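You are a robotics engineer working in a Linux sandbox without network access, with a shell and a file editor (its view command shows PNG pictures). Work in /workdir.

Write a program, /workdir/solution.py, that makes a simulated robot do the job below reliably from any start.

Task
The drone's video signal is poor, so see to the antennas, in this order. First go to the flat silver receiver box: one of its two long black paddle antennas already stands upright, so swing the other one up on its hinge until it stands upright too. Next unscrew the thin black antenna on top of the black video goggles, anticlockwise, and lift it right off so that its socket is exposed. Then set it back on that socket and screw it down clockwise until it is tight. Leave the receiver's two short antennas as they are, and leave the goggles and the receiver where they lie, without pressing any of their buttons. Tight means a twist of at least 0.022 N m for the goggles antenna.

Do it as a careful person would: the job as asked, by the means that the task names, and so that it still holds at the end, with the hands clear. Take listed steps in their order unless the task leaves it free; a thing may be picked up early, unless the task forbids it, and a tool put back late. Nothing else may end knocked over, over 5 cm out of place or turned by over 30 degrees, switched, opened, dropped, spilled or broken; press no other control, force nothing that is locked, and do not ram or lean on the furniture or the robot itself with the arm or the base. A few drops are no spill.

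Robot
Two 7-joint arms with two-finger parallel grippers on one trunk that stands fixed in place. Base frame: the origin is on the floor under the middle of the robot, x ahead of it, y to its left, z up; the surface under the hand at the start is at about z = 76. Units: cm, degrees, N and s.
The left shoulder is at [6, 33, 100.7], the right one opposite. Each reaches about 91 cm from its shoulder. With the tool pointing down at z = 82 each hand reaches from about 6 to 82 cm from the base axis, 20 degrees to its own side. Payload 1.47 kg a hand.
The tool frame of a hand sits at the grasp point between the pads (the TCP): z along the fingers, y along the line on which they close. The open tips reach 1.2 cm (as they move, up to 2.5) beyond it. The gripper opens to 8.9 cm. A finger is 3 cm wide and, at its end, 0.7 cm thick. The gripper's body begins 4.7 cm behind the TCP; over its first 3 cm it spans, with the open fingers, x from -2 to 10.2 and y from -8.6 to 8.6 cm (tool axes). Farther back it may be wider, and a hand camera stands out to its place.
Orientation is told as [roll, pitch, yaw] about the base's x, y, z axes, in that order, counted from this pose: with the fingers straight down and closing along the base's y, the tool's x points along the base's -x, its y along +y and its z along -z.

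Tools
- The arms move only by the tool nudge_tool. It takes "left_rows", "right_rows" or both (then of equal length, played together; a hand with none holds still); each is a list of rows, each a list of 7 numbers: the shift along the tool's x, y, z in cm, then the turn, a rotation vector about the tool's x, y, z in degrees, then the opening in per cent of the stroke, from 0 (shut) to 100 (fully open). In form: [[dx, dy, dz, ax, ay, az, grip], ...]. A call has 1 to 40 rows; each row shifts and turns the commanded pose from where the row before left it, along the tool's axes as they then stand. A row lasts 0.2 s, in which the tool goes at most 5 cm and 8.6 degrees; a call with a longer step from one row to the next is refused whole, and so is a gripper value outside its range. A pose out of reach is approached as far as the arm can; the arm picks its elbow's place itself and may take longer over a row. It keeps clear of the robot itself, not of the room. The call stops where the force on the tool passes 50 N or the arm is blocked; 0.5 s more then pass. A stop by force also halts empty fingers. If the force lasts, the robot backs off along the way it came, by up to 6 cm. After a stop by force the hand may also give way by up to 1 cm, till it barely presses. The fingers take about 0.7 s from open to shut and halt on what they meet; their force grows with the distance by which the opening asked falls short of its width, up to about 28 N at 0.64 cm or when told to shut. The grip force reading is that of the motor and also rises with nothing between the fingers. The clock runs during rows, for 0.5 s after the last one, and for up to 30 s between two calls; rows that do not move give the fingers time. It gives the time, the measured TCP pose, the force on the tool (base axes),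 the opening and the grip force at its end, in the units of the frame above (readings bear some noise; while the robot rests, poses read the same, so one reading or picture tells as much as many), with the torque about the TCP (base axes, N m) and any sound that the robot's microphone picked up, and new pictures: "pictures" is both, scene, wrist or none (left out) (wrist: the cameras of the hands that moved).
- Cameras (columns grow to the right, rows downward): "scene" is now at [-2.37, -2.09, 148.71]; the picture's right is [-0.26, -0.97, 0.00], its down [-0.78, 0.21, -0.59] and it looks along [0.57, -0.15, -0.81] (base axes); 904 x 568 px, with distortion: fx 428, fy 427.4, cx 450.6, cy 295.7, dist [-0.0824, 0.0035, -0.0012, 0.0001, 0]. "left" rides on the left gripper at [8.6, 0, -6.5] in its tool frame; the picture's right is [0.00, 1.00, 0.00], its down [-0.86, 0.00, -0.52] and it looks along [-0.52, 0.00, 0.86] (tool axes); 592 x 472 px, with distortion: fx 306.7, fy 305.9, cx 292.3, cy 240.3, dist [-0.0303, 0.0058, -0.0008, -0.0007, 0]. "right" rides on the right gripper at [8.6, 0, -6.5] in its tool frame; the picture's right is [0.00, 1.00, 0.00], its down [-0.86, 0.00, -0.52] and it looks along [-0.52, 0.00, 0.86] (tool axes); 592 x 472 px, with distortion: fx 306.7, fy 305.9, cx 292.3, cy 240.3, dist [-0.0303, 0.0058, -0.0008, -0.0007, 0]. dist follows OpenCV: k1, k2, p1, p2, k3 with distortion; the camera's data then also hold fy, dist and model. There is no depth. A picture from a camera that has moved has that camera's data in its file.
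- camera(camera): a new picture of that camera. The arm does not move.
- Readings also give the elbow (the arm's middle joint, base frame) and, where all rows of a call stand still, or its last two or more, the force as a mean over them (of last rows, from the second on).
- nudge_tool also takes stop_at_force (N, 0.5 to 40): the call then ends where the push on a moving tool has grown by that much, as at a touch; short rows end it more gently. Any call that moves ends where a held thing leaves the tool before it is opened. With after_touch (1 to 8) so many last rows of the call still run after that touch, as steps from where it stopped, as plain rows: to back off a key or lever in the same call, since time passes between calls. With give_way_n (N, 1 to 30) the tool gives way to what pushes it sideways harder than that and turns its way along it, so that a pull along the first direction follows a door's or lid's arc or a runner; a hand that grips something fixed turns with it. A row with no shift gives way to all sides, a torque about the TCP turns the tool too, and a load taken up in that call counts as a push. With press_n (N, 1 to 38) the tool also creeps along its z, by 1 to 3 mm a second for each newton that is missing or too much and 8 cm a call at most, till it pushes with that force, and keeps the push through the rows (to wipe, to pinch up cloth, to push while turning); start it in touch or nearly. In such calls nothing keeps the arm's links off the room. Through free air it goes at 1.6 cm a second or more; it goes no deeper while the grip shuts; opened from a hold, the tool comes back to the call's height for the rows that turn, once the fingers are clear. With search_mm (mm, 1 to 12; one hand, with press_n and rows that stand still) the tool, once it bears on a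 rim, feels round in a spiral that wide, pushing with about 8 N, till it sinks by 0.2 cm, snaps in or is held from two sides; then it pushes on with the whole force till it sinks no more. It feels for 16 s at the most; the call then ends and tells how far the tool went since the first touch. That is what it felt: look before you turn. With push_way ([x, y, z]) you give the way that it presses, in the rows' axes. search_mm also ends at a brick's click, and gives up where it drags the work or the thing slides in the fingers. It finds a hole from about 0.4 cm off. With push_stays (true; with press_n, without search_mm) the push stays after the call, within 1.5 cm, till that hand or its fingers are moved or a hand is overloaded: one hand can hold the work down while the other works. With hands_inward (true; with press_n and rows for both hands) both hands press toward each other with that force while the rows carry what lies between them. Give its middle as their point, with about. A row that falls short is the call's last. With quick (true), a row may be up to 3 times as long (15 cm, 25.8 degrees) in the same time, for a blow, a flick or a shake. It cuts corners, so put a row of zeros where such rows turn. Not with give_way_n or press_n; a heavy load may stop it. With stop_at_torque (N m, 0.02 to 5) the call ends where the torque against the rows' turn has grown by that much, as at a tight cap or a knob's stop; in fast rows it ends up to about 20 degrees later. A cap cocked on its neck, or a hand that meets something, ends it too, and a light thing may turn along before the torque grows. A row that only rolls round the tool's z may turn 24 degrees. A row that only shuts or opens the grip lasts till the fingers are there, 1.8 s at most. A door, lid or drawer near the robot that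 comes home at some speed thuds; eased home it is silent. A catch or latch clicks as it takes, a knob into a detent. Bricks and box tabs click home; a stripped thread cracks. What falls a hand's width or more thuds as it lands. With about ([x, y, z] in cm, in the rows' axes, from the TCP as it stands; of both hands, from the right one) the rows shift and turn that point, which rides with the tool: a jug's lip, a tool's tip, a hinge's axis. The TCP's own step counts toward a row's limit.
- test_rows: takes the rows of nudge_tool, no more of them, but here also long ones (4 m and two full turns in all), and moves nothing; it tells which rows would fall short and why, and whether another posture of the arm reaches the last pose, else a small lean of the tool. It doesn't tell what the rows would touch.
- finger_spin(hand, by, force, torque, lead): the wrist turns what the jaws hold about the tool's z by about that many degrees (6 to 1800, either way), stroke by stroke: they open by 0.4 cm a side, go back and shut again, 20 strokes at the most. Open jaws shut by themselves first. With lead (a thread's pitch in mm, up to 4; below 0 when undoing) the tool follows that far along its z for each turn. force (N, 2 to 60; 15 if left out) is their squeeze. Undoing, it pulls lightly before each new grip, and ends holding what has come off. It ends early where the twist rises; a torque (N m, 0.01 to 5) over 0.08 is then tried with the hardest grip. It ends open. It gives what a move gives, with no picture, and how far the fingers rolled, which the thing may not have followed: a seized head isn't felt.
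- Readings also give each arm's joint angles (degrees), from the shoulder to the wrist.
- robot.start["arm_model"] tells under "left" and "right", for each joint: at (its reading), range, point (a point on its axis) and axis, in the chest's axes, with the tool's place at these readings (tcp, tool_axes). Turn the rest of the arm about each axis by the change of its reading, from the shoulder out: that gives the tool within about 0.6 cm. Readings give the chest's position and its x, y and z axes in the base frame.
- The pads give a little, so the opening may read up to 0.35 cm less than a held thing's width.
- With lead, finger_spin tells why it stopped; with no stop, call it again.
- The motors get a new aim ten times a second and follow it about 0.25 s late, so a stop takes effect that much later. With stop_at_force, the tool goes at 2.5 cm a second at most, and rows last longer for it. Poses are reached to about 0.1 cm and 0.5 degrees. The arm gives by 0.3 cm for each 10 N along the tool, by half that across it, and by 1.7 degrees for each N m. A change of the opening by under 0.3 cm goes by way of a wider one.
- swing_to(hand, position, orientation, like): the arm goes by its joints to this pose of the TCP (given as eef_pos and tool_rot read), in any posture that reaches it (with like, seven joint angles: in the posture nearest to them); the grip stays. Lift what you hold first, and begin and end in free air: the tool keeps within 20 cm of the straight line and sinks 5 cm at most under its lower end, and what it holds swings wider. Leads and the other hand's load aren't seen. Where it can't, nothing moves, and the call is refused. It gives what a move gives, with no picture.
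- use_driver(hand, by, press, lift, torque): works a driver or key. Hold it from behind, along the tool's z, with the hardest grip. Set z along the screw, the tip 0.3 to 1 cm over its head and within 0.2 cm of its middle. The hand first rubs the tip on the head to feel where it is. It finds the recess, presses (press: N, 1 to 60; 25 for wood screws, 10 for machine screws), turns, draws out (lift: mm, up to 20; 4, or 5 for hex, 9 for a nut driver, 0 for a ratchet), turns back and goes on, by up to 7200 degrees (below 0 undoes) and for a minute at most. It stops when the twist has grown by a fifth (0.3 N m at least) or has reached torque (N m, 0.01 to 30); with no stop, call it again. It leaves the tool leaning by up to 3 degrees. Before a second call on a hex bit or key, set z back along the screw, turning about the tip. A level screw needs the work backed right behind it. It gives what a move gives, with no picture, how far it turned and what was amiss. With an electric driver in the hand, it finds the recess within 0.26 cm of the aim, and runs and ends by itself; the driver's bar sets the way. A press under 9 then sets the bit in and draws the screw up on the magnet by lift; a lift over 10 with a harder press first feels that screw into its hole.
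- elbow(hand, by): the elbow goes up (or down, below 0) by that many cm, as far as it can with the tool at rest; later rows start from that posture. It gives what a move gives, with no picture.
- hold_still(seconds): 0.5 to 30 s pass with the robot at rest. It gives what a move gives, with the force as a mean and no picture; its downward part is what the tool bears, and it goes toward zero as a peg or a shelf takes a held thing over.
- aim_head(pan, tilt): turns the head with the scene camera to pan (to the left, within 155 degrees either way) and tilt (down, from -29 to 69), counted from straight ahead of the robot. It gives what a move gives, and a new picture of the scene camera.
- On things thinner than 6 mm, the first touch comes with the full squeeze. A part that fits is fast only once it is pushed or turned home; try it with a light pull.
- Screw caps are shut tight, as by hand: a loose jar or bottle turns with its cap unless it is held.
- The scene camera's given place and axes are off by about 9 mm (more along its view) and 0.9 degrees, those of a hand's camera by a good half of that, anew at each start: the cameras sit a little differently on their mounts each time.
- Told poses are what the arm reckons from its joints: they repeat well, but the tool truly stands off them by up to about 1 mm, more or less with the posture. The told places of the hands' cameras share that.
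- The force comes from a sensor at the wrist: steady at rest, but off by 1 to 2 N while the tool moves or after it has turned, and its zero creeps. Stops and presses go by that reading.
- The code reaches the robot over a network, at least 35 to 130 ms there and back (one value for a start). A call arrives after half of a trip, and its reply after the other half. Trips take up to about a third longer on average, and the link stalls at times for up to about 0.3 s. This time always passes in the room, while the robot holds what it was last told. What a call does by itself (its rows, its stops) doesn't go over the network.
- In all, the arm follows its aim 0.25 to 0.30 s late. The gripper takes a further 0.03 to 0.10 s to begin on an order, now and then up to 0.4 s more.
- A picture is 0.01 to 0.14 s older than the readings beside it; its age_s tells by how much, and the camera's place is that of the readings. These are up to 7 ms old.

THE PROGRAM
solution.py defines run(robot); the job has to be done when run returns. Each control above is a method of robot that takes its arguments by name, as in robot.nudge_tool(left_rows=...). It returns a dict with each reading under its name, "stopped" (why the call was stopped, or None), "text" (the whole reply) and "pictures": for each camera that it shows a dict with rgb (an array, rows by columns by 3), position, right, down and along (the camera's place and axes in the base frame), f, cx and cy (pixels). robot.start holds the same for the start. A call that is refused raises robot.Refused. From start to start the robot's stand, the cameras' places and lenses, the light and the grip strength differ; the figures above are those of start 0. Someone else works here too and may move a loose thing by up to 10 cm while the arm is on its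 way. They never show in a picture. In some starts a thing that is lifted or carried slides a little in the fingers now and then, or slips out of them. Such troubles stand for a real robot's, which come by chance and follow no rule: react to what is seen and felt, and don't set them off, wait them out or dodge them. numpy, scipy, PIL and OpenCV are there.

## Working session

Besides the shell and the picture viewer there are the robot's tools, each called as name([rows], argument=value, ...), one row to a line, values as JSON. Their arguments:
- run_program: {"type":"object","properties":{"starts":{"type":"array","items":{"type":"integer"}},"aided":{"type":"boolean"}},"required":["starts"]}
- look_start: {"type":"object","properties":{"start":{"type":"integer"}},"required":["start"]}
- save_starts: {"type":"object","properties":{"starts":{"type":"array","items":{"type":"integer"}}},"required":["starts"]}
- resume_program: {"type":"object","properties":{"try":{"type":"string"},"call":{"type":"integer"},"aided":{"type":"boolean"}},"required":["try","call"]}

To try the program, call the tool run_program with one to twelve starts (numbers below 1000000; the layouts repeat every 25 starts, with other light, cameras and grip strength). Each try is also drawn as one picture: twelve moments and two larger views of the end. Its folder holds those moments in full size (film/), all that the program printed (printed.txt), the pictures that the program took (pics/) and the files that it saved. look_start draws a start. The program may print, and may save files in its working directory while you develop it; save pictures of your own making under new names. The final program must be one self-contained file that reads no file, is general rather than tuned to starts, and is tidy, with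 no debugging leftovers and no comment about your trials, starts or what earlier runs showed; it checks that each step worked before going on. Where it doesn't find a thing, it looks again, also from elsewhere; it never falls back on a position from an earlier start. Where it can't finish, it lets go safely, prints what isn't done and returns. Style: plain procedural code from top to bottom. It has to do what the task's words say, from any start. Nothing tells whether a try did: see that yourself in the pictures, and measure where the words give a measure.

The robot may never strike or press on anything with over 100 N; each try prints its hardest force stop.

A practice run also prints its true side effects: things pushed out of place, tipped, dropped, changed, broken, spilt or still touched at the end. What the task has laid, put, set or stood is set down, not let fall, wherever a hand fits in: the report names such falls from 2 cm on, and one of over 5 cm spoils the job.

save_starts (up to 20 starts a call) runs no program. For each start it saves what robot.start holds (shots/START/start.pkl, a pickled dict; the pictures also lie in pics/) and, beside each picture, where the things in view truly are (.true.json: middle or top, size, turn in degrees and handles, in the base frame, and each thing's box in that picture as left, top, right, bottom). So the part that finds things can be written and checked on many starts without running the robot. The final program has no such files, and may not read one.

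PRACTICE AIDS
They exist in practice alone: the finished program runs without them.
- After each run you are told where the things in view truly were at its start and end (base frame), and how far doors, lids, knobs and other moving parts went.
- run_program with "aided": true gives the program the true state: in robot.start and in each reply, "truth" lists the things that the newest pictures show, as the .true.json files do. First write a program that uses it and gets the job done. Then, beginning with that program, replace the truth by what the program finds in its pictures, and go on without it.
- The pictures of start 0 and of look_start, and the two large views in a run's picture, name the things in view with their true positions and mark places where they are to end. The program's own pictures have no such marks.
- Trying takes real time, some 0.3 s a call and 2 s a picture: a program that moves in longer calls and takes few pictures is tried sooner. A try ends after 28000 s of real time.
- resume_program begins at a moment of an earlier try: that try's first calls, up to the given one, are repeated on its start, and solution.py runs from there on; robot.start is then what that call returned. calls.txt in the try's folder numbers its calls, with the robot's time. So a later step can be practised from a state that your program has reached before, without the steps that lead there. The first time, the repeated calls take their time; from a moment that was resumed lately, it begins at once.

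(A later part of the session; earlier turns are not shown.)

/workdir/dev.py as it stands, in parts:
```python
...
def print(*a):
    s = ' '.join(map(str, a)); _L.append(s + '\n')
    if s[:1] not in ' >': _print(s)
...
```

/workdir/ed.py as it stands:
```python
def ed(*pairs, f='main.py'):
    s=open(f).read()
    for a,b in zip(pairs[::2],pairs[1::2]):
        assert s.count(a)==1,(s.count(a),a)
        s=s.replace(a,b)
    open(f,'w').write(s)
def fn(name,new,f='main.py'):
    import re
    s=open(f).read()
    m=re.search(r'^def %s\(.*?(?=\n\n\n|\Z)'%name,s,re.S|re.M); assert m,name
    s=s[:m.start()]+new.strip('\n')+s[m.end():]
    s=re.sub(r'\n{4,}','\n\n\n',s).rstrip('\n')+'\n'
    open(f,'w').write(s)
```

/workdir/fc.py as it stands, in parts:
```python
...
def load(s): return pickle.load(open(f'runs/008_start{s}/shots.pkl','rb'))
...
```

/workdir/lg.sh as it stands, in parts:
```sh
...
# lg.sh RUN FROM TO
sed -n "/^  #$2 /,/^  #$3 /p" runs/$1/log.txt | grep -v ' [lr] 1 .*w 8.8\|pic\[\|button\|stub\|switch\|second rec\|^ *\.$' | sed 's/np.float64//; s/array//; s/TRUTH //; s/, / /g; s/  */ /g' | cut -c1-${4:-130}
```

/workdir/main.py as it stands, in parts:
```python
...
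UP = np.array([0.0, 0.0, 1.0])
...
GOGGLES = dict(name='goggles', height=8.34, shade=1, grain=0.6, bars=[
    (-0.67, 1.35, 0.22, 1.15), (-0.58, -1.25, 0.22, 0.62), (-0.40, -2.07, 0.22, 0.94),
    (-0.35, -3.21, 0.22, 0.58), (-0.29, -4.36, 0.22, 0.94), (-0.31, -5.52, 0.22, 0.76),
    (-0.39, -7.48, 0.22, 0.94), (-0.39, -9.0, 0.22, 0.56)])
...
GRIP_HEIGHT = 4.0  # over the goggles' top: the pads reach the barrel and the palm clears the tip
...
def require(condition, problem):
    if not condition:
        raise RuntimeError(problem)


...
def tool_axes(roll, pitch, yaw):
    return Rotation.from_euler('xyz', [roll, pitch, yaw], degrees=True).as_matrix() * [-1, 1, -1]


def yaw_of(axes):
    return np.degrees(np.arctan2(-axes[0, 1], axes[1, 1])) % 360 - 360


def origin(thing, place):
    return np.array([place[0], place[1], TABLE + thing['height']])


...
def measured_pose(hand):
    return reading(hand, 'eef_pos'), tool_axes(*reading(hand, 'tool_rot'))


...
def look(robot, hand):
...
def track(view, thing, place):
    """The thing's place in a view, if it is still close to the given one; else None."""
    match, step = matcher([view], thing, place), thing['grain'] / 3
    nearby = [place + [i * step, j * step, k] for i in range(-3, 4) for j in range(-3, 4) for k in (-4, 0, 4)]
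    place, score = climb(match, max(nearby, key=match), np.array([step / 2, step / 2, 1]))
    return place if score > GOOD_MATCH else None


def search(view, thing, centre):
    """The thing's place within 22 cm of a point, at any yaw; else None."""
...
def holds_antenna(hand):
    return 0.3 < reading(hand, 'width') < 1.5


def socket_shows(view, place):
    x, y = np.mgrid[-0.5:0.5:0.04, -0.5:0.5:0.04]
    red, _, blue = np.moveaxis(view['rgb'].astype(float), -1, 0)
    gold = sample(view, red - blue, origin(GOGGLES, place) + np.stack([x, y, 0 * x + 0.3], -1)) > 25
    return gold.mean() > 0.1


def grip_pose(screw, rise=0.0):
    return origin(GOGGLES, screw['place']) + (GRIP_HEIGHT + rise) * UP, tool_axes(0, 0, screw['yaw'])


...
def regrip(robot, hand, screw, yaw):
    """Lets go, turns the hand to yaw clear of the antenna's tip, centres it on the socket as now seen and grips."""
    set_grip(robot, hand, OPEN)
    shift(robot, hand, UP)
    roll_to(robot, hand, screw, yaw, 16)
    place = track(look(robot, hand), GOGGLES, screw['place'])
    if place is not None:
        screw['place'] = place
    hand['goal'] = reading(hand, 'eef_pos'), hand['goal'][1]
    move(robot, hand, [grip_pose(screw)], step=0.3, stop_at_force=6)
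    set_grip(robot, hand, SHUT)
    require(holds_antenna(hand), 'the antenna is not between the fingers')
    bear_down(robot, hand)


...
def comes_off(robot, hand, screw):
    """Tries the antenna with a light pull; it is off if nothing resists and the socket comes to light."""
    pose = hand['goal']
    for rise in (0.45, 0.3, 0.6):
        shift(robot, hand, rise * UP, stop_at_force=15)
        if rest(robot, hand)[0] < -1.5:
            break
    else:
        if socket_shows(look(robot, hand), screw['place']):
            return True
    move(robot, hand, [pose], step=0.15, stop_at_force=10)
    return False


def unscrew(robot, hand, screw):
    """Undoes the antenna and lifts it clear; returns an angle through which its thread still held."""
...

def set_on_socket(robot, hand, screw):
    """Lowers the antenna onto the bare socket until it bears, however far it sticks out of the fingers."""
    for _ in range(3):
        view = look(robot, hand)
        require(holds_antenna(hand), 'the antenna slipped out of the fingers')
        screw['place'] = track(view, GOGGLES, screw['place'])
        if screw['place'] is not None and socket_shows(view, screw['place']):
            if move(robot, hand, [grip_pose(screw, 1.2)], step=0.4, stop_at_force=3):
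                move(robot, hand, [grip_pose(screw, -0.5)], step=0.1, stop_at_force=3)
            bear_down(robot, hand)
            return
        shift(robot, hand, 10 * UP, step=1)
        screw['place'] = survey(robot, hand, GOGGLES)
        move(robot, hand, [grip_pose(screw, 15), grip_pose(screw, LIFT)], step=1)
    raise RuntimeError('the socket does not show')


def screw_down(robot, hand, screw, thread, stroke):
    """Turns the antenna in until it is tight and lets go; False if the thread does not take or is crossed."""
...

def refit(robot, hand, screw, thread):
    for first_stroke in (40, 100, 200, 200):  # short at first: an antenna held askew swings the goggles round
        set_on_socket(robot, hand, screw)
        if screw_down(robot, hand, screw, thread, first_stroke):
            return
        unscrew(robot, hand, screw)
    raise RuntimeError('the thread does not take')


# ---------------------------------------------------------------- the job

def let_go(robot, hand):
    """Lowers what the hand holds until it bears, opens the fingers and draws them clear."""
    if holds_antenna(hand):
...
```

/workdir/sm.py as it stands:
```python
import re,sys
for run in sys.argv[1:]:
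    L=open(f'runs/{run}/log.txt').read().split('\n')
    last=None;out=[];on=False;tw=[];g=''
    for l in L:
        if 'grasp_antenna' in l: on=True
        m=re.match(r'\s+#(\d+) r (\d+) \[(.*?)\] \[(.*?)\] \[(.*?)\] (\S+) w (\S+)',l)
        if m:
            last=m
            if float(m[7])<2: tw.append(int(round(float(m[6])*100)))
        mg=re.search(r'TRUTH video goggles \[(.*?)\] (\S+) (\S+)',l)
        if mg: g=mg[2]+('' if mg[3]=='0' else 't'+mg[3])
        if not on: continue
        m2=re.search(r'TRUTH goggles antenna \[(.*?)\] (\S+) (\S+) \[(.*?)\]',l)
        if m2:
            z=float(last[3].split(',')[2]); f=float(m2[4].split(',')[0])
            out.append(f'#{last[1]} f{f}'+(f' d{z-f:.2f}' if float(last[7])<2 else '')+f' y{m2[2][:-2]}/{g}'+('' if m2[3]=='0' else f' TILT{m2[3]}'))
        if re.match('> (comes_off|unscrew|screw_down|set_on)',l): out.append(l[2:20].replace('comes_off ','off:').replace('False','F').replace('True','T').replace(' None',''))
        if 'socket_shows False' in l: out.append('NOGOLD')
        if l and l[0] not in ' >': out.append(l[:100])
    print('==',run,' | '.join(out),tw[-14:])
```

```bash
cd /workdir && python3 - <<'EOF'
from ed import *
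fn('grip_pose', '''
def grip_pose(screw, rise=0.0, aside=0.0):
    axes = tool_axes(0, 0, screw['yaw'])
    return origin(GOGGLES, screw['place']) + (GRIP_HEIGHT + rise) * UP + aside * axes[:, 0], axes
''')
ed('def set_on_socket(robot, hand, screw):', 'def set_on_socket(robot, hand, screw, aside):',
   'grip_pose(screw, 1.2)', 'grip_pose(screw, 1.2, aside)', 'grip_pose(screw, -0.5)', 'grip_pose(screw, -0.5, aside)')
fn('refit', '''
def refit(robot, hand, screw, thread):
    """Screws the antenna back on; later attempts allow for its having slid aside along the pads.

    The first stroke is kept short where that will do, as an antenna held askew swings the goggles round.
    """
    for aside, first_stroke in ((0, 40), (0, 200), (0.5, 60), (-0.5, 60), (0, 200)):
        set_on_socket(robot, hand, screw, aside)
        if screw_down(robot, hand, screw, thread, first_stroke):
            return
        unscrew(robot, hand, screw)
    raise RuntimeError('the thread does not take')
''')
EOF
cat > fault4.py <<'EOF'


# ---- injected fault: the last grip is off centre along the pads
_rg = regrip; _gp = grip_pose; _s = dict(n=0, off=0)
def grip_pose(screw, rise=0.0, aside=0.0): return _gp(screw, rise, aside + _s['off'])
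def regrip(robot, hand, screw, yaw):
    _s['n'] += 1
    _s['off'] = (0.7 if screw['place'][0] > 56 else -0.7) if _s['n'] == 4 else 0
    _rg(robot, hand, screw, yaw); _s['off'] = 0
EOF
cat main.py fault4.py dev.py > solution.py
```

```text
(no output)
```

run_program(starts=[953,27], aided=true)

```text
start 953: the program ran to its end; ended at 225 s after 131 calls; force stops 0; side effects: strap top was pushed out of place; strap right was pushed out of place; picture: runs/031_start953/film.png
truly, at the start (base frame, cm): first receiver paddle antenna middle [68.6, 26.1, 78.7], turned to 13.7 degrees (shut 14.0, open 90.0); video goggles middle [53.1, -32.3, 80.3], turned -79.0 degrees; goggles antenna middle [59.1, -26.6, 88.5], turned -79.0 degrees; goggles search button middle [58.4, -25.5, 84.3], slid to -0.0 (shut 0.0, open 0.1); goggles power button middle [59.1, -28.8, 84.2], slid to -0.0 (shut 0.0, open 0.1); goggles channel up button middle [59.4, -30.0, 84.2], slid to -0.0 (shut 0.0, open 0.1); goggles band up button middle [59.7, -31.1, 84.2], slid to -0.0 (shut 0.0, open 0.1); goggles menu button middle [59.9, -32.2, 84.2], slid to -0.0 (shut 0.0, open 0.1); first goggles side strap middle [39.6, -26.2, 77.7], its own corners [[45.1, -25.1, 79.5], [43.8, -25.2, 81.6], [35.7, -31.9, 76.3], [38.1, -31.9, 76.3]], 59% lying open; goggles top strap middle [42.6, -34.0, 80.2], its own corners [[44.8, -34.6, 84.3], [44.7, -32.2, 84.3], [39.7, -33.6, 76.3], [40.2, -35.9, 76.3]], 61% lying open; goggles band down button middle [60.3, -34.2, 84.2], slid to -0.0 (shut 0.0, open 0.1); goggles channel down button middle [60.6, -35.7, 84.2], slid to -0.0 (shut 0.0, open 0.1); front right motor middle [73.7, -27.3, 97.0], turned to -0.0 degrees (shut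 0.0, open 360.0); camera power button middle [73.1, -7.7, 90.6], slid to -0.0 (shut 0.0, open 0.1); goggles head pad middle [37.7, -34.9, 76.3], turned -87.0 degrees; camera record button middle [70.9, -2.3, 90.6], slid to -0.0 (shut 0.0, open 0.1)
truly, at the end (base frame, cm): first receiver paddle antenna middle [66.4, 19.7, 83.7], turned to 89.6 degrees (shut 14.0, open 90.0); video goggles middle [57.0, -32.0, 80.3], turned -60.0 degrees; goggles top strap middle [48.6, -36.7, 80.0], its own corners [[49.8, -36.9, 84.3], [49.0, -34.6, 84.3], [47.0, -36.3, 76.3], [47.2, -38.7, 76.3]], 33% lying open; goggles antenna middle [60.9, -25.1, 88.6], turned -103.0 degrees; first goggles side strap middle [44.4, -29.0, 77.5], its own corners [[47.1, -27.8, 79.5], [45.9, -28.2, 81.6], [43.3, -34.1, 76.3], [45.6, -34.4, 76.3]], 66% lying open; goggles head pad middle [44.8, -37.3, 76.3], turned -95.0 degrees; second goggles side strap middle [49.5, -43.7, 77.4], its own corners [[54.6, -43.8, 81.5], [55.6, -42.4, 79.8], [45.3, -40.2, 76.3], [42.9, -40.4, 76.3]], 74% lying open; front right motor middle [73.7, -27.3, 97.0], turned to 0.0 degrees (shut 0.0, open 360.0); front left motor middle [73.7, 18.7, 97.0], turned to 0.0 degrees (shut 0.0, open 360.0); first receiver stub antenna middle [61.7, 21.5, 77.2], turned to -0.0 degrees (shut 0.0, open 90.0); second receiver paddle antenna middle [67.7, 16.6, 83.9], turned to 90.0 degrees (shut 13.0, open 90.0); video receiver middle [60.9, 15.3, 77.0], turned -67.0 degrees; transmitter power button middle [73.2, -23.3, 81.7], slid to -0.0 (shut 0.0, open 0.1); transmitter bind button middle [73.6, -22.0, 81.7], slid to -0.0 (shut 0.0, open 0.1)
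truly, parts that move: first receiver paddle antenna turns from 14 (shut) to 90 (open) degrees: 13.7 at the start, 13.7 to 89.6 on the way, 89.6 at the end; goggles search button slides from 0 (shut) to 1 (open) mm: -0 at the start, -0 to -0 on the way, -0 at the end; goggles power button slides from 0 (shut) to 1 (open) mm: -0 at the start, -0 to -0 on the way, -0 at the end; goggles channel up button slides from 0 (shut) to 1 (open) mm: -0 at the start, -0 to -0 on the way, -0 at the end; goggles band up button slides from 0 (shut) to 1 (open) mm: -0 at the start, -0 to -0 on the way, -0 at the end; goggles menu button slides from 0 (shut) to 1 (open) mm: -0 at the start, -0 to -0 on the way, -0 at the end; goggles band down button slides from 0 (shut) to 1 (open) mm: -0 at the start, -0 to -0 on the way, -0 at the end; goggles channel down button slides from 0 (shut) to 1 (open) mm: -0 at the start, -0 to -0 on the way, -0 at the end
Not done: lifting the goggles' antenna off, screwing that antenna back on; the hand is kept from turning.

start 27: the program ran to its end; ended at 228 s after 132 calls; force stops 0; side effects: transmitter was pushed out of place; goggles was pushed out of place; head pad was pushed out of place; strap top was pushed out of place; picture: runs/031_start27/film.png
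truly, at the start (base frame, cm): first receiver paddle antenna middle [63.6, 26.1, 78.7], turned to 13.7 degrees (shut 14.0, open 90.0); video goggles middle [48.1, -32.3, 80.3], turned -79.0 degrees; goggles antenna middle [54.1, -26.6, 88.5], turned -79.0 degrees; goggles search button middle [53.4, -25.5, 84.3], slid to -0.0 (shut 0.0, open 0.1); front right motor middle [68.7, -27.3, 97.0], turned to -0.0 degrees (shut 0.0, open 360.0); goggles band down button middle [55.3, -34.2, 84.2], slid to -0.0 (shut 0.0, open 0.1); goggles channel down button middle [55.6, -35.7, 84.2], slid to -0.0 (shut 0.0, open 0.1); goggles top strap middle [37.6, -34.0, 80.2], its own corners [[39.8, -34.6, 84.3], [39.7, -32.2, 84.3], [34.7, -33.6, 76.3], [35.2, -35.9, 76.3]], 61% lying open; camera record button middle [65.9, -2.3, 90.6], slid to -0.0 (shut 0.0, open 0.1); first goggles side strap middle [34.6, -26.2, 77.7], its own corners [[40.1, -25.1, 79.5], [38.8, -25.2, 81.6], [30.7, -31.9, 76.3], [33.1, -31.9, 76.3]], 59% lying open; action camera middle [68.1, -4.3, 90.1], turned -90.0 degrees; transmitter power button middle [68.2, -23.3, 81.7], slid to -0.0 (shut 0.0, open 0.1); transmitter bind button middle [68.6, -22.0, 81.7], slid to -0.0 (shut 0.0, open 0.1); transmitter beeper button middle [69.0, -20.7, 81.7], slid to -0.0 (shut 0.0, open 0.1); transmitter calibrate button middle [69.4, -19.3, 81.7], slid to -0.0 (shut 0.0, open 0.1); goggles head pad middle [32.7, -34.9, 76.3], turned -87.0 degrees
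truly, at the end (base frame, cm): first receiver paddle antenna middle [61.4, 19.7, 83.7], turned to 89.3 degrees (shut 14.0, open 90.0); video goggles middle [61.0, -31.3, 80.6], turned 32.0 degrees; goggles antenna middle [54.1, -27.4, 88.7], turned -33.0 degrees; goggles search button middle [52.7, -28.8, 84.4], slid to -0.0 (shut 0.0, open 0.1); goggles power button middle [55.5, -26.9, 84.3], slid to -0.0 (shut 0.0, open 0.1); goggles channel up button middle [56.5, -26.2, 84.3], slid to -0.0 (shut 0.0, open 0.1); goggles band up button middle [57.4, -25.5, 84.3], slid to -0.0 (shut 0.0, open 0.1); goggles menu button middle [58.4, -24.9, 84.3], slid to -0.0 (shut 0.0, open 0.1); front right motor middle [68.7, -27.3, 97.0], turned to -0.0 degrees (shut 0.0, open 360.0); goggles band down button middle [60.1, -23.8, 84.3], slid to -0.0 (shut 0.0, open 0.1); goggles channel down button middle [61.4, -23.0, 84.3], slid to -0.0 (shut 0.0, open 0.1); front left motor middle [68.7, 18.7, 97.0], turned to -0.0 degrees (shut 0.0, open 360.0); second receiver paddle antenna middle [62.7, 16.6, 83.9], turned to 90.0 degrees (shut 13.0, open 90.0); first receiver stub antenna middle [56.7, 21.5, 77.2], turned to -0.0 degrees (shut 0.0, open 90.0); first goggles side strap middle [57.8, -40.8, 78.0], its own corners [[57.2, -41.4, 80.1], [57.7, -42.5, 82.2], [58.9, -41.9, 76.3], [60.3, -39.9, 76.3]], 57% lying open; video receiver middle [55.9, 15.3, 77.0], turned -67.0 degrees
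truly, parts that move: first receiver paddle antenna turns from 14 (shut) to 90 (open) degrees: 13.7 at the start, 13.7 to 89.4 on the way, 89.3 at the end; goggles search button slides from 0 (shut) to 1 (open) mm: -0 at the start, -0 to -0 on the way, -0 at the end; front right motor turns from 0 (shut) to 360 (open) degrees: -0 at the start, -0 to -0 on the way, -0 at the end; goggles band down button slides from 0 (shut) to 1 (open) mm: -0 at the start, -0 to -0 on the way, -0 at the end; goggles channel down button slides from 0 (shut) to 1 (open) mm: -0 at the start, -0 to -0 on the way, -0 at the end; camera record button slides from 0 (shut) to 1 (open) mm: -0 at the start, -0 to -0 on the way, -0 at the end; transmitter power button slides from 0 (shut) to 1 (open) mm: -0 at the start, -0 to -0 on the way, -0 at the end; transmitter bind button slides from 0 (shut) to 1 (open) mm: -0 at the start, -0 to -0 on the way, -0 at the end
Not done: lifting the goggles' antenna off, screwing that antenna back on; the hand is kept from turning.
```

```bash
cd /workdir && cp main.py solution.py && python3 sm.py 031_start953 031_start27
```

```text
== 031_start953 off:F | #80 f84.6 y51/-79.0 | off:F | #92 f84.6 y-131/-78.0 | off:F | #104 f84.6 y47/-78.0 | #116 f85.8 d3.74 y-133/-89.0 | NOGOLD | off:F | #122 f84.6 y-134/-89.0 | Not done: lifting the goggles' antenna off, screwing that antenna back on; the hand is kept from tur [-1, 0, -2, -1, -1, 0, 0, -1, 0, 0, 0, 1, -2, 2]
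== 031_start27 off:F | #80 f84.6 y46/-79.0 | off:F | #92 f84.6 y-134/-79.0 | off:F | #104 f84.6 y45/-79.0 | #116 f85.8 d3.73 y-135/-67.0 | NOGOLD | off:F | #122 f84.6 y-136/-67.0 | Not done: lifting the goggles' antenna off, screwing that antenna back on; the hand is kept from tur [0, 0, 0, 0, 0, 0, -1, 0, 0, -1, 0, 0, -1, -5]
```

```bash
cd /workdir && for r in 029_start953 029_start15 029_start17 030_start17 031_start953 031_start27; do sed -n '/^> survey.*$/,$p' runs/$r/log.txt | grep '^> climb' | tail -14 | sed 's/.*float64(\([0-9.-]\{4\}\).*/\1/' | tr '\n' ' '; echo; done
cat > t5.py <<'EOF'
import sys,pickle,time
from main import *
np.set_printoptions(precision=2,suppress=True)
for run in sys.argv[1:]:
    S=pickle.load(open(f'runs/{run}/shots.pkl','rb')); out=[]
    for s in S:
        if s['cam']!='right' or s['n']<56: continue
        hand=dict(name='right',reply=s['r'])
        v=dict(s['pic']); g=v['rgb'].mean(2).astype(np.float32)
        v.update(grey=g,light=np.log(cv2.GaussianBlur(g,(0,0),0.8)+10),pose=measured_pose(hand),mount=s['mount'])
        t=time.process_time(); p=search(v,GOGGLES,v['pose'][0]); dt=time.process_time()-t
        out.append(f"#{s['n']} y{yaw_of(v['pose'][1]):.0f} "+('None' if p is None else f"{p[0]:.1f},{p[1]:.1f},{p[2]:.0f}{' G' if socket_shows(v,p) else ''}"))
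    print(run,f'{dt:.1f}s',' | '.join(out))
EOF
python3 t5.py 029_start17 031_start953 031_start27
```

```text
0.86 0.96 0.86 0.93 0.86 0.88 0.95 0.87 0.87 0.87 0.96 0.93 0.94 0.94 
0.83 0.95 0.86 0.95 0.89 0.90 0.91 0.88 0.88 0.89 0.95 0.94 0.95 0.95 
0.80 0.92 0.86 0.95 0.89 0.90 0.93 0.89 0.90 0.90 0.93 0.95 0.94 0.94 
0.95 0.89 0.89 0.94 0.91 0.90 0.85 0.88 0.87 0.93 0.42 0.95 0.95 0.95 
0.84 0.57 0.62 0.86 0.96 0.86 0.93 0.86 0.88 0.94 0.87 0.85 0.86 0.34 
0.85 0.56 0.61 0.87 0.94 0.85 0.94 0.88 0.89 0.93 0.89 0.89 0.90 0.23 
029_start17 4.3s #57 y-30 53.6,-26.9,11 | #61 y-30 53.6,-26.9,11 | #64 y-270 53.6,-26.9,11 | #67 y-210 53.6,-26.9,11 | #72 y-160 53.6,-26.9,11 | #84 y-210 53.6,-26.7,11 | #96 y-210 53.7,-26.7,11 | #108 y-210 53.7,-26.6,11 | #120 y-30 53.7,-26.7,11 G | #123 y-30 53.7,-26.7,11 G | #139 y-70 53.8,-26.7,11 | #168 y-50 53.9,-26.9,9 | #197 y-50 54.0,-26.9,9
031_start953 4.2s #58 y-30 58.6,-26.8,10 | #61 y-270 58.6,-26.7,11 | #64 y-210 58.6,-26.7,10 | #69 y-160 58.6,-26.7,11 | #81 y-210 58.7,-26.6,11 | #93 y-210 58.6,-26.6,11 | #105 y-210 58.6,-26.5,12 | #117 y-30 59.7,-27.3,0 G | #123 y-210 59.8,-27.2,1
031_start27 4.0s #58 y-30 53.6,-26.8,11 | #61 y-270 53.6,-26.8,11 | #64 y-210 53.6,-26.8,11 | #69 y-155 53.6,-26.8,11 | #81 y-210 53.6,-26.8,11 | #93 y-210 53.7,-26.7,10 | #105 y-210 53.8,-26.7,10 | #117 y-30 52.4,-26.0,22 G | #123 y-210 52.6,-26.0,22
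```

```bash
cd /workdir && python3 - <<'EOF'
from ed import *
ed('''def grip_pose(screw, rise=0.0, aside=0.0):''', '''def check_socket(robot, hand, screw):
    """Takes the goggles' place afresh, as they can shift under the hand; True if their socket is seen bare."""
    view = look(robot, hand)
    for find in (track, search):
        place = find(view, GOGGLES, screw['place'])
        if place is not None:
            screw['place'] = place
            return socket_shows(view, place)
    return False


def grip_pose(screw, rise=0.0, aside=0.0):''',
'''    place = track(look(robot, hand), GOGGLES, screw['place'])
    if place is not None:
        screw['place'] = place
''', '''    check_socket(robot, hand, screw)
''',
'for rise in (0.45, 0.3, 0.6):', 'for rise in (0.45, 0.3, 0.6, 1.2):',
"if socket_shows(look(robot, hand), screw['place']):", "if check_socket(robot, hand, screw):",
'''        view = look(robot, hand)
        require(holds_antenna(hand), 'the antenna slipped out of the fingers')
        screw['place'] = track(view, GOGGLES, screw['place'])
        if screw['place'] is not None and socket_shows(view, screw['place']):
''', '''        bare = check_socket(robot, hand, screw)
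        require(holds_antenna(hand), 'the antenna slipped out of the fingers')
        if bare:
''')
EOF
cat main.py fault4.py dev.py > solution.py
```

```text
(no output)
```

run_program(starts=[953,27], aided=true)

```text
start 953: the program ran to its end; ended at 254 s after 152 calls; force stops 0; side effects: goggles antenna tipped; picture: runs/032_start953/film.png
truly, at the start (base frame, cm): first receiver paddle antenna middle [68.6, 26.1, 78.7], turned to 13.7 degrees (shut 14.0, open 90.0); video goggles middle [53.1, -32.3, 80.3], turned -79.0 degrees; goggles antenna middle [59.1, -26.6, 88.5], turned -79.0 degrees; goggles search button middle [58.4, -25.5, 84.3], slid to -0.0 (shut 0.0, open 0.1); goggles power button middle [59.1, -28.8, 84.2], slid to -0.0 (shut 0.0, open 0.1); goggles channel up button middle [59.4, -30.0, 84.2], slid to -0.0 (shut 0.0, open 0.1); goggles band up button middle [59.7, -31.1, 84.2], slid to -0.0 (shut 0.0, open 0.1); goggles menu button middle [59.9, -32.2, 84.2], slid to -0.0 (shut 0.0, open 0.1); first goggles side strap middle [39.6, -26.2, 77.7], its own corners [[45.1, -25.1, 79.5], [43.8, -25.2, 81.6], [35.7, -31.9, 76.3], [38.1, -31.9, 76.3]], 59% lying open; goggles top strap middle [42.6, -34.0, 80.2], its own corners [[44.8, -34.6, 84.3], [44.7, -32.2, 84.3], [39.7, -33.6, 76.3], [40.2, -35.9, 76.3]], 61% lying open; goggles band down button middle [60.3, -34.2, 84.2], slid to -0.0 (shut 0.0, open 0.1); goggles channel down button middle [60.6, -35.7, 84.2], slid to -0.0 (shut 0.0, open 0.1); front right motor middle [73.7, -27.3, 97.0], turned to -0.0 degrees (shut 0.0, open 360.0); camera power button middle [73.1, -7.7, 90.6], slid to -0.0 (shut 0.0, open 0.1); goggles head pad middle [37.7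, -34.9, 76.3], turned -87.0 degrees; camera record button middle [70.9, -2.3, 90.6], slid to -0.0 (shut 0.0, open 0.1)
truly, at the end (base frame, cm): first receiver paddle antenna middle [66.3, 19.8, 83.7], turned to 89.4 degrees (shut 14.0, open 90.0); video goggles middle [53.5, -31.9, 80.3], turned -88.0 degrees; goggles top strap middle [43.3, -32.5, 80.2], its own corners [[45.0, -32.9, 84.3], [45.2, -30.5, 84.3], [40.3, -32.5, 76.3], [41.1, -34.8, 76.3]], 60% lying open; first goggles side strap middle [40.4, -25.8, 77.9], its own corners [[46.7, -23.6, 79.5], [45.4, -23.4, 81.6], [36.1, -31.5, 76.3], [38.4, -31.2, 76.3]], 56% lying open; goggles head pad middle [38.5, -34.2, 76.3], turned -78.0 degrees; goggles power button middle [60.0, -29.4, 84.2], slid to -0.0 (shut 0.0, open 0.1); goggles channel up button middle [60.1, -30.5, 84.2], slid to -0.0 (shut 0.0, open 0.1); goggles search button middle [59.7, -25.9, 84.3], slid to -0.0 (shut 0.0, open 0.1); goggles band up button middle [60.2, -31.7, 84.2], slid to -0.0 (shut 0.0, open 0.1); goggles band down button middle [60.3, -34.9, 84.2], slid to -0.0 (shut 0.0, open 0.1); second goggles side strap middle [43.1, -41.8, 77.4], its own corners [[46.0, -41.2, 81.5], [47.5, -40.5, 79.8], [39.8, -36.8, 76.3], [37.5, -37.7, 76.3]], 77% lying open; goggles channel down button middle [60.4, -36.4, 84.2], slid to -0.0 (shut 0.0, open 0.1); front right motor middle [73.7, -27.3, 97.0], turned to 0.0 degrees (shut 0.0, open 360.0); front left motor middle [73.7, 18.7, 97.0], turned to 0.0 degrees (shut 0.0, open 360.0); first receiver stub antenna middle [61.7, 21.5, 77.2], turned to -0.0 degrees (shut 0.0, open 90.0); second receiver paddle antenna middle [67.7, 16.6, 83.9], turned to 90.0 degrees (shut 13.0, open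 90.0)
truly, parts that move: first receiver paddle antenna turns from 14 (shut) to 90 (open) degrees: 13.7 at the start, 13.7 to 89.4 on the way, 89.4 at the end; goggles search button slides from 0 (shut) to 1 (open) mm: -0 at the start, -0 to -0 on the way, -0 at the end; goggles power button slides from 0 (shut) to 1 (open) mm: -0 at the start, -0 to -0 on the way, -0 at the end; goggles channel up button slides from 0 (shut) to 1 (open) mm: -0 at the start, -0 to -0 on the way, -0 at the end; goggles band up button slides from 0 (shut) to 1 (open) mm: -0 at the start, -0 to -0 on the way, -0 at the end; goggles menu button slides from 0 (shut) to 1 (open) mm: -0 at the start, -0 to -0 on the way, -0 at the end; goggles band down button slides from 0 (shut) to 1 (open) mm: -0 at the start, -0 to -0 on the way, -0 at the end; goggles channel down button slides from 0 (shut) to 1 (open) mm: -0 at the start, -0 to -0 on the way, -0 at the end
Not done: screwing that antenna back on; the antenna is not between the fingers.

start 27: the program ran to its end; ended at 261 s after 155 calls; force stops 0; side effects: goggles antenna tipped; picture: runs/032_start27/film.png
truly, at the start (base frame, cm): first receiver paddle antenna middle [63.6, 26.1, 78.7], turned to 13.7 degrees (shut 14.0, open 90.0); video goggles middle [48.1, -32.3, 80.3], turned -79.0 degrees; goggles antenna middle [54.1, -26.6, 88.5], turned -79.0 degrees; goggles search button middle [53.4, -25.5, 84.3], slid to -0.0 (shut 0.0, open 0.1); front right motor middle [68.7, -27.3, 97.0], turned to -0.0 degrees (shut 0.0, open 360.0); goggles band down button middle [55.3, -34.2, 84.2], slid to -0.0 (shut 0.0, open 0.1); goggles channel down button middle [55.6, -35.7, 84.2], slid to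 -0.0 (shut 0.0, open 0.1); goggles top strap middle [37.6, -34.0, 80.2], its own corners [[39.8, -34.6, 84.3], [39.7, -32.2, 84.3], [34.7, -33.6, 76.3], [35.2, -35.9, 76.3]], 61% lying open; camera record button middle [65.9, -2.3, 90.6], slid to -0.0 (shut 0.0, open 0.1); first goggles side strap middle [34.6, -26.2, 77.7], its own corners [[40.1, -25.1, 79.5], [38.8, -25.2, 81.6], [30.7, -31.9, 76.3], [33.1, -31.9, 76.3]], 59% lying open; action camera middle [68.1, -4.3, 90.1], turned -90.0 degrees; transmitter power button middle [68.2, -23.3, 81.7], slid to -0.0 (shut 0.0, open 0.1); transmitter bind button middle [68.6, -22.0, 81.7], slid to -0.0 (shut 0.0, open 0.1); transmitter beeper button middle [69.0, -20.7, 81.7], slid to -0.0 (shut 0.0, open 0.1); transmitter calibrate button middle [69.4, -19.3, 81.7], slid to -0.0 (shut 0.0, open 0.1); goggles head pad middle [32.7, -34.9, 76.3], turned -87.0 degrees
truly, at the end (base frame, cm): first receiver paddle antenna middle [61.4, 19.7, 83.7], turned to 89.3 degrees (shut 14.0, open 90.0); video goggles middle [48.3, -32.3, 80.3], turned -69.0 degrees; goggles antenna middle [49.1, -30.8, 84.7], turned -167.0 degrees; goggles search button middle [52.2, -24.6, 84.3], slid to -0.0 (shut 0.0, open 0.1); goggles top strap middle [38.1, -34.8, 80.2], its own corners [[40.5, -36.1, 84.3], [40.0, -33.7, 84.3], [35.3, -33.6, 76.3], [35.7, -36.0, 76.3]], 58% lying open; goggles power button middle [53.5, -27.8, 84.2], slid to -0.0 (shut 0.0, open 0.1); goggles channel up button middle [54.0, -28.9, 84.2], slid to -0.0 (shut 0.0, open 0.1); goggles band up button middle [54.5, -29.9, 84.2], slid to -0.0 (shut 0.0, open 0.1); goggles band down button middle [55.6, -32.9, 84.2], slid to -0.0 (shut 0.0, open 0.1); goggles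 channel down button middle [56.2, -34.3, 84.2], slid to -0.0 (shut 0.0, open 0.1); first goggles side strap middle [34.5, -26.6, 77.6], its own corners [[39.1, -26.7, 79.5], [37.8, -26.9, 81.6], [31.4, -31.8, 76.3], [33.7, -32.0, 76.3]], 74% lying open; goggles head pad middle [33.2, -34.9, 76.3], turned -89.0 degrees; front right motor middle [68.7, -27.3, 97.0], turned to -0.0 degrees (shut 0.0, open 360.0); second goggles side strap middle [38.3, -41.9, 77.4], its own corners [[44.2, -43.6, 81.5], [45.4, -42.4, 79.8], [34.0, -37.7, 76.3], [31.6, -38.2, 76.3]], 79% lying open; front left motor middle [68.7, 18.7, 97.0], turned to -0.0 degrees (shut 0.0, open 360.0); second receiver paddle antenna middle [62.7, 16.6, 83.9], turned to 90.0 degrees (shut 13.0, open 90.0)
truly, parts that move: first receiver paddle antenna turns from 14 (shut) to 90 (open) degrees: 13.7 at the start, 13.7 to 89.3 on the way, 89.3 at the end; goggles search button slides from 0 (shut) to 1 (open) mm: -0 at the start, -0 to -0 on the way, -0 at the end; front right motor turns from 0 (shut) to 360 (open) degrees: -0 at the start, -0 to -0 on the way, -0 at the end; goggles band down button slides from 0 (shut) to 1 (open) mm: -0 at the start, -0 to -0 on the way, -0 at the end; goggles channel down button slides from 0 (shut) to 1 (open) mm: -0 at the start, -0 to -0 on the way, -0 at the end; camera record button slides from 0 (shut) to 1 (open) mm: -0 at the start, -0 to -0 on the way, -0 at the end; transmitter power button slides from 0 (shut) to 1 (open) mm: -0 at the start, -0 to -0 on the way, -0 at the end; transmitter bind button slides from 0 (shut) to 1 (open) mm: -0 at the start, -0 to -0 on the way, -0 at the end
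Not done: screwing that antenna back on; the antenna is not between the fingers.
```

```bash
cd /workdir && cp main.py solution.py && python3 sm.py 032_start953 032_start27
```

```text
== 032_start953 off:F | #80 f84.6 y51/-79.0 | NOGOLD | off:F | #92 f84.6 y-130/-79.0 | NOGOLD | off:F | #104 f84.6 y48/-79.0 | NOGOLD | #118 f87.0 d3.67 y-133/-88.0 TILT1 | off:T | unscrew 491.0 | #121 f90.4 d3.67 y-133/-88.0 TILT1 | set_on_socket | #139 f86.8 d3.68 y-173/-88.0 | off:F | #145 f74.7 y179/-88.0 TILT81 | Not done: screwing that antenna back on; the antenna is not between the fingers. [0, 1, 1, 0, -2, 0, 0, 0, 0, 0, 0, 0, 0, 1]
== 032_start27 off:F | #83 f84.6 y47/-79.0 | NOGOLD | off:F | #95 f84.6 y-133/-79.0 | NOGOLD | off:F | #107 f84.6 y45/-80.0 | NOGOLD | #121 f87.0 d3.70 y-135/-69.0 | off:T | unscrew 487.0 | #124 f90.4 d3.77 y-135/-69.0 | set_on_socket | #142 f86.8 d3.75 y-175/-69.0 | off:F | #148 f82.6 y32/-69.0 TILT103 | Not done: screwing that antenna back on; the antenna is not between the fingers. [0, 0, -1, 0, 0, 0, 0, 0, 0, 0, 0, 0, 1, 0]
```

```bash
cd /workdir && sed -n '/^  #132 /,/^  #141 /p' runs/032_start953/log.txt | grep -v 'button\|TRUTH' | sed 's/np.float64//; s/array//; s/, / /g; s/  */ /g' | cut -c1-90; python3 -c "
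import pickle
from PIL import Image
W=Image.new('RGB',(1184,472))
for i,(r,n) in enumerate((('032_start953',140),('032_start27',143))):
    s=[s for s in pickle.load(open(f'runs/{r}/shots.pkl','rb')) if s['n']==n][0]
    W.paste(Image.fromarray(s['pic']['rgb']).point(lambda v:int(255*(v/255)**0.6)),(592*i,0))
W.save('v.png')"
```

```text
 #132 r 3 [59.72 -27.32 88.36] [0.2 0.1 -70.1] [0.0 -0.1 -0.1] -0.02 w 1.08 
 #133 r 1 [59.71 -27.32 88.65] [0.2 0.1 -70.1] [0.2 -0.1 -0.2] 0.0 w 1.08 
 #134 r 3 [59.72 -27.32 88.67] [0.2 0.1 -70.1] [0.0 0.2 -0.3] 0.0 w 1.08 
 #135 r 1 [59.67 -27.32 89.29] [0.2 0.1 -70.1] [-0.2 0.1 -0.2] 0.0 w 1.08 
 #136 r 3 [59.67 -27.32 89.27] [0.2 0.1 -70.1] [-0.1 -0.2 -0.1] 0.0 w 1.08 
 #137 r 1 [59.72 -27.36 90.51] [0.3 0.1 -70.1] [0.0 0.3 0.0] 0.0 w 1.08 
 #138 r 3 [59.71 -27.36 90.47] [0.2 0.1 -70.1] [0.3 0.3 0.0] 0.0 w 1.08 
 #139 r 1 [59.71 -27.36 90.48] [0.2 0.1 -70.1] [0.3 0.0 0.0] 0.0 w 1.08 
 #140 pic[21] right
> climb (([ 59.77 -27.27 1.55]) (0.5571931228069761))
> climb (([ 59.77 -27.27 1.57]) (0.5571947520933364))
 #141 r 17 [59.74 -27.34 88.17] [0.3 0.0 -70.1] [-1.3 -0.4 3.5] 0.0 w 1.08 
```

View /workdir/v.png

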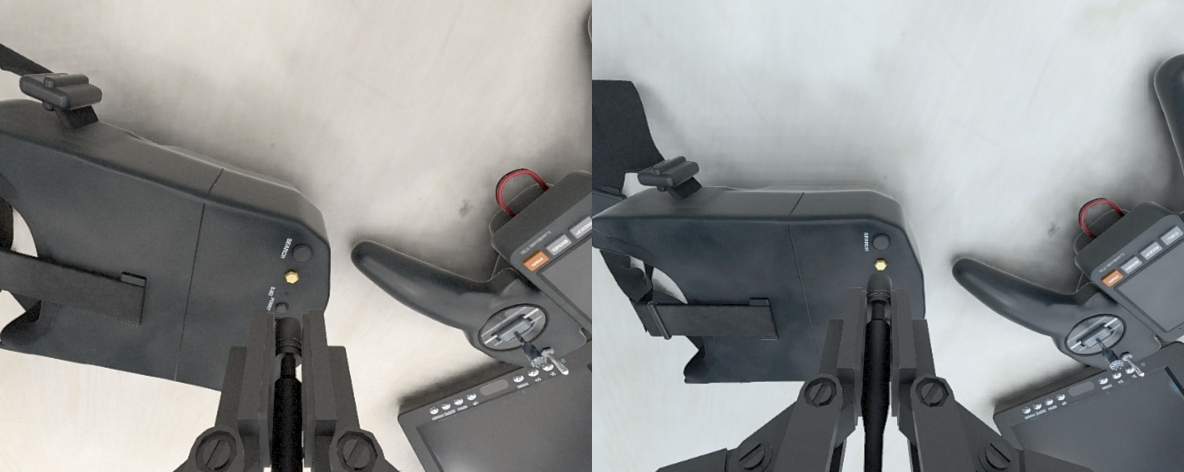

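```bash
cd /workdir && python3 - <<'EOF'
from ed import *
fn('check_socket', '''
def check_socket(robot, hand, screw):
    """Takes the goggles' place afresh unless the fingers hide their words; True if their socket is seen bare."""
    view = look(robot, hand)
    place = track(view, GOGGLES, screw['place'])
    if place is None and not socket_shows(view, screw['place']):
        place = search(view, GOGGLES, screw['place'])
    if place is not None:
        screw['place'] = place
    return socket_shows(view, screw['place'])
''')
EOF
cat main.py fault4.py dev.py > solution.py
```

```text
(no output)
```

run_program(starts=[953,27], aided=true)

```text
start 953: the program ran to its end; ended at 470 s after 344 calls; force stops 0; side effects: none; picture: runs/033_start953/film.png
truly, at the start (base frame, cm): first receiver paddle antenna middle [68.6, 26.1, 78.7], turned to 13.7 degrees (shut 14.0, open 90.0); video goggles middle [53.1, -32.3, 80.3], turned -79.0 degrees; goggles antenna middle [59.1, -26.6, 88.5], turned -79.0 degrees; goggles search button middle [58.4, -25.5, 84.3], slid to -0.0 (shut 0.0, open 0.1); goggles power button middle [59.1, -28.8, 84.2], slid to -0.0 (shut 0.0, open 0.1); goggles channel up button middle [59.4, -30.0, 84.2], slid to -0.0 (shut 0.0, open 0.1); goggles band up button middle [59.7, -31.1, 84.2], slid to -0.0 (shut 0.0, open 0.1); goggles menu button middle [59.9, -32.2, 84.2], slid to -0.0 (shut 0.0, open 0.1); first goggles side strap middle [39.6, -26.2, 77.7], its own corners [[45.1, -25.1, 79.5], [43.8, -25.2, 81.6], [35.7, -31.9, 76.3], [38.1, -31.9, 76.3]], 59% lying open; goggles top strap middle [42.6, -34.0, 80.2], its own corners [[44.8, -34.6, 84.3], [44.7, -32.2, 84.3], [39.7, -33.6, 76.3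], [40.2, -35.9, 76.3]], 61% lying open; goggles band down button middle [60.3, -34.2, 84.2], slid to -0.0 (shut 0.0, open 0.1); goggles channel down button middle [60.6, -35.7, 84.2], slid to -0.0 (shut 0.0, open 0.1); front right motor middle [73.7, -27.3, 97.0], turned to -0.0 degrees (shut 0.0, open 360.0); camera power button middle [73.1, -7.7, 90.6], slid to -0.0 (shut 0.0, open 0.1); goggles head pad middle [37.7, -34.9, 76.3], turned -87.0 degrees; camera record button middle [70.9, -2.3, 90.6], slid to -0.0 (shut 0.0, open 0.1)
truly, at the end (base frame, cm): first receiver paddle antenna middle [66.4, 19.6, 83.7], turned to 89.3 degrees (shut 14.0, open 90.0); video goggles middle [53.5, -31.6, 80.3], turned -87.0 degrees; goggles top strap middle [43.4, -32.3, 80.1], its own corners [[44.9, -32.8, 84.3], [45.2, -30.4, 84.3], [40.4, -32.3, 76.3], [41.3, -34.5, 76.3]], 58% lying open; goggles antenna middle [59.2, -26.6, 88.5], turned 48.0 degrees; first goggles side strap middle [40.3, -25.6, 77.9], its own corners [[46.6, -23.4, 79.5], [45.3, -23.3, 81.6], [36.2, -31.4, 76.3], [38.5, -31.0, 76.3]], 58% lying open; goggles head pad middle [38.7, -34.0, 76.3], turned -76.0 degrees; second goggles side strap middle [43.3, -41.7, 77.5], its own corners [[46.1, -41.1, 81.5], [47.6, -40.3, 79.8], [40.0, -36.6, 76.3], [37.8, -37.5, 76.3]], 76% lying open; front right motor middle [73.7, -27.3, 97.0], turned to -0.0 degrees (shut 0.0, open 360.0); front left motor middle [73.7, 18.7, 97.0], turned to -0.0 degrees (shut 0.0, open 360.0); first receiver stub antenna middle [61.7, 21.4, 77.2], turned to -0.0 degrees (shut 0.0, open 90.0); second receiver paddle antenna middle [67.7, 16.4, 83.9], turned to 90.0 degrees (shut 13.0, open 90.0); video receiver middle [60.9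, 15.2, 77.0], turned -68.0 degrees; transmitter power button middle [73.2, -23.3, 81.7], slid to -0.0 (shut 0.0, open 0.1); transmitter bind button middle [73.6, -22.0, 81.7], slid to -0.0 (shut 0.0, open 0.1)
truly, parts that move: first receiver paddle antenna turns from 14 (shut) to 90 (open) degrees: 13.7 at the start, 13.7 to 89.3 on the way, 89.3 at the end; goggles search button slides from 0 (shut) to 1 (open) mm: -0 at the start, -0 to -0 on the way, -0 at the end; goggles power button slides from 0 (shut) to 1 (open) mm: -0 at the start, -0 to -0 on the way, -0 at the end; goggles channel up button slides from 0 (shut) to 1 (open) mm: -0 at the start, -0 to -0 on the way, -0 at the end; goggles band up button slides from 0 (shut) to 1 (open) mm: -0 at the start, -0 to -0 on the way, -0 at the end; goggles menu button slides from 0 (shut) to 1 (open) mm: -0 at the start, -0 to -0 on the way, -0 at the end; goggles band down button slides from 0 (shut) to 1 (open) mm: -0 at the start, -0 to -0 on the way, -0 at the end; goggles channel down button slides from 0 (shut) to 1 (open) mm: -0 at the start, -0 to -0 on the way, -0 at the end
The antenna is tight at 0.041 N m.

start 27: the program ran to its end; ended at 522 s after 386 calls; force stops 0; side effects: none; picture: runs/033_start27/film.png
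truly, at the start (base frame, cm): first receiver paddle antenna middle [63.6, 26.1, 78.7], turned to 13.7 degrees (shut 14.0, open 90.0); video goggles middle [48.1, -32.3, 80.3], turned -79.0 degrees; goggles antenna middle [54.1, -26.6, 88.5], turned -79.0 degrees; goggles search button middle [53.4, -25.5, 84.3], slid to -0.0 (shut 0.0, open 0.1); front right motor middle [68.7, -27.3, 97.0], turned to -0.0 degrees (shut 0.0, open 360.0); goggles band down button middle [55.3, -34.2, 84.2], slid to -0.0 (shut 0.0, open 0.1); goggles channel down button middle [55.6, -35.7, 84.2], slid to -0.0 (shut 0.0, open 0.1); goggles top strap middle [37.6, -34.0, 80.2], its own corners [[39.8, -34.6, 84.3], [39.7, -32.2, 84.3], [34.7, -33.6, 76.3], [35.2, -35.9, 76.3]], 61% lying open; camera record button middle [65.9, -2.3, 90.6], slid to -0.0 (shut 0.0, open 0.1); first goggles side strap middle [34.6, -26.2, 77.7], its own corners [[40.1, -25.1, 79.5], [38.8, -25.2, 81.6], [30.7, -31.9, 76.3], [33.1, -31.9, 76.3]], 59% lying open; action camera middle [68.1, -4.3, 90.1], turned -90.0 degrees; transmitter power button middle [68.2, -23.3, 81.7], slid to -0.0 (shut 0.0, open 0.1); transmitter bind button middle [68.6, -22.0, 81.7], slid to -0.0 (shut 0.0, open 0.1); transmitter beeper button middle [69.0, -20.7, 81.7], slid to -0.0 (shut 0.0, open 0.1); transmitter calibrate button middle [69.4, -19.3, 81.7], slid to -0.0 (shut 0.0, open 0.1); goggles head pad middle [32.7, -34.9, 76.3], turned -87.0 degrees
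truly, at the end (base frame, cm): first receiver paddle antenna middle [61.4, 19.7, 83.7], turned to 89.5 degrees (shut 14.0, open 90.0); video goggles middle [48.2, -31.1, 80.3], turned -76.0 degrees; goggles antenna middle [52.9, -24.9, 88.5], turned 41.0 degrees; goggles top strap middle [38.1, -33.6, 80.2], its own corners [[40.1, -33.9, 84.3], [39.8, -31.5, 84.3], [35.3, -33.4, 76.3], [35.8, -35.8, 76.3]], 59% lying open; goggles search button middle [53.1, -24.0, 84.3], slid to -0.0 (shut 0.0, open 0.1); goggles power button middle [54.0, -27.4, 84.2], slid to -0.0 (shut 0.0, open 0.1); goggles channel up button middle [54.4, -28.5, 84.2], slid to -0.0 (shut 0.0, open 0.1); goggles band up button middle [54.7, -29.6, 84.2], slid to -0.0 (shut 0.0, open 0.1); first goggles side strap middle [34.7, -25.9, 77.6], its own corners [[39.8, -24.4, 79.5], [38.5, -24.5, 81.6], [31.3, -31.8, 76.3], [33.7, -31.8, 76.3]], 63% lying open; goggles head pad middle [33.3, -34.8, 76.3], turned -86.0 degrees; front right motor middle [68.7, -27.3, 97.0], turned to -0.0 degrees (shut 0.0, open 360.0); second goggles side strap middle [38.3, -41.7, 77.4], its own corners [[42.8, -41.9, 81.5], [44.1, -40.8, 79.8], [34.2, -37.6, 76.3], [31.9, -38.2, 76.3]], 75% lying open; front left motor middle [68.7, 18.7, 97.0], turned to -0.0 degrees (shut 0.0, open 360.0); second receiver paddle antenna middle [62.7, 16.6, 83.9], turned to 90.0 degrees (shut 13.0, open 90.0); first receiver stub antenna middle [56.7, 21.5, 77.2], turned to -0.0 degrees (shut 0.0, open 90.0); video receiver middle [55.9, 15.3, 77.0], turned -68.0 degrees
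truly, parts that move: first receiver paddle antenna turns from 14 (shut) to 90 (open) degrees: 13.7 at the start, 13.7 to 89.5 on the way, 89.5 at the end; goggles search button slides from 0 (shut) to 1 (open) mm: -0 at the start, -0 to 1.2 on the way, -0 at the end; front right motor turns from 0 (shut) to 360 (open) degrees: -0 at the start, -0 to -0 on the way, -0 at the end; goggles band down button slides from 0 (shut) to 1 (open) mm: -0 at the start, -0 to -0 on the way, -0 at the end; goggles channel down button slides from 0 (shut) to 1 (open) mm: -0 at the start, -0 to -0 on the way, -0 at the end; camera record button slides from 0 (shut) to 1 (open) mm: -0 at the start, -0 to -0 on the way, -0 at the end; transmitter power button slides from 0 (shut) to 1 (open) mm: -0 at the start, -0 to -0 on the way, -0 at the end; transmitter bind button slides from 0 (shut) to 1 (open) mm: -0 at the start, -0 to -0 on the way, -0 at the end
The antenna is tight at 0.054 N m.
```

```bash
cd /workdir && cp main.py solution.py && python3 sm.py 033_start953 033_start27 | sed 's/ | NOGOLD//g'
```

```text
== 033_start953 off:F | #80 f84.6 y49/-79.0 | off:F | #92 f84.6 y-132/-79.0 | off:F | #104 f84.6 y46/-79.0 | #118 f86.9 d3.75 y-134/-89.0 | off:T | unscrew 490.0 | #121 f90.4 d3.70 y-134/-89.0 | set_on_socket | #139 f86.8 d3.69 y-174/-89.0 | off:T | screw_down F | #150 f89.3 d3.67 y-134/-89.0 TILT1 | off:T | unscrew 0.0 | #153 f90.3 d3.74 y-134/-89.0 TILT1 | set_on_socket | #187 f86.8 d3.74 y26/-89.0 TILT1 | off:T | screw_down F | #198 f89.3 d3.74 y-134/-89.0 | off:T | unscrew 0.0 | #201 f90.4 d3.72 y-134/-89.0 | set_on_socket | off:F | #219 f84.6 y166/-89.0 | off:F | #244 f84.6 y25/-86.0 | off:F | #273 f84.6 y-155/-87.0 | The antenna is tight at 0.041 N m. | screw_down T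 [1, 1, 2, 3, -1, 1, 1, 2, 4, 1, 4, 4, 4, 11]
== 033_start27 off:F | #83 f84.6 y48/-79.0 | off:F | #95 f84.6 y-132/-79.0 | off:F | #107 f84.6 y47/-79.0 | #121 f87.0 d3.72 y-134/-68.0 | off:T | unscrew 487.0 | #124 f90.4 d3.72 y-134/-68.0 | set_on_socket | #142 f86.8 d3.79 y-174/-68.0 | off:T | screw_down F | #153 f89.4 d3.75 y-134/-68.0 | off:T | unscrew 0.0 | #156 f90.4 d3.74 y-134/-68.0 | set_on_socket | #190 f86.8 d3.79 y26/-68.0 TILT1 | off:T | screw_down F | #201 f89.4 d3.72 y-134/-68.0 | off:T | unscrew 0.0 | #204 f90.3 d3.79 y-134/-68.0 | set_on_socket | #224 f86.6 d3.75 y166/-71.0 | off:T | screw_down F | #235 f89.1 d3.77 y-134/-71.0 | off:T | unscrew 0.0 | #238 f90.4 d3.70 y-134/-71.0 | set_on_socket | off:F | #256 f84.6 y167/-74.0 | off:F | #281 f84.6 y26/-74.0 | off:F | #310 f84.6 y-155/-74.0 | The antenna is tight at 0.054 N m. | screw_down T [1, 2, 2, 2, 3, 2, 3, 4, 3, 4, 4, 4, 10, 11]
```

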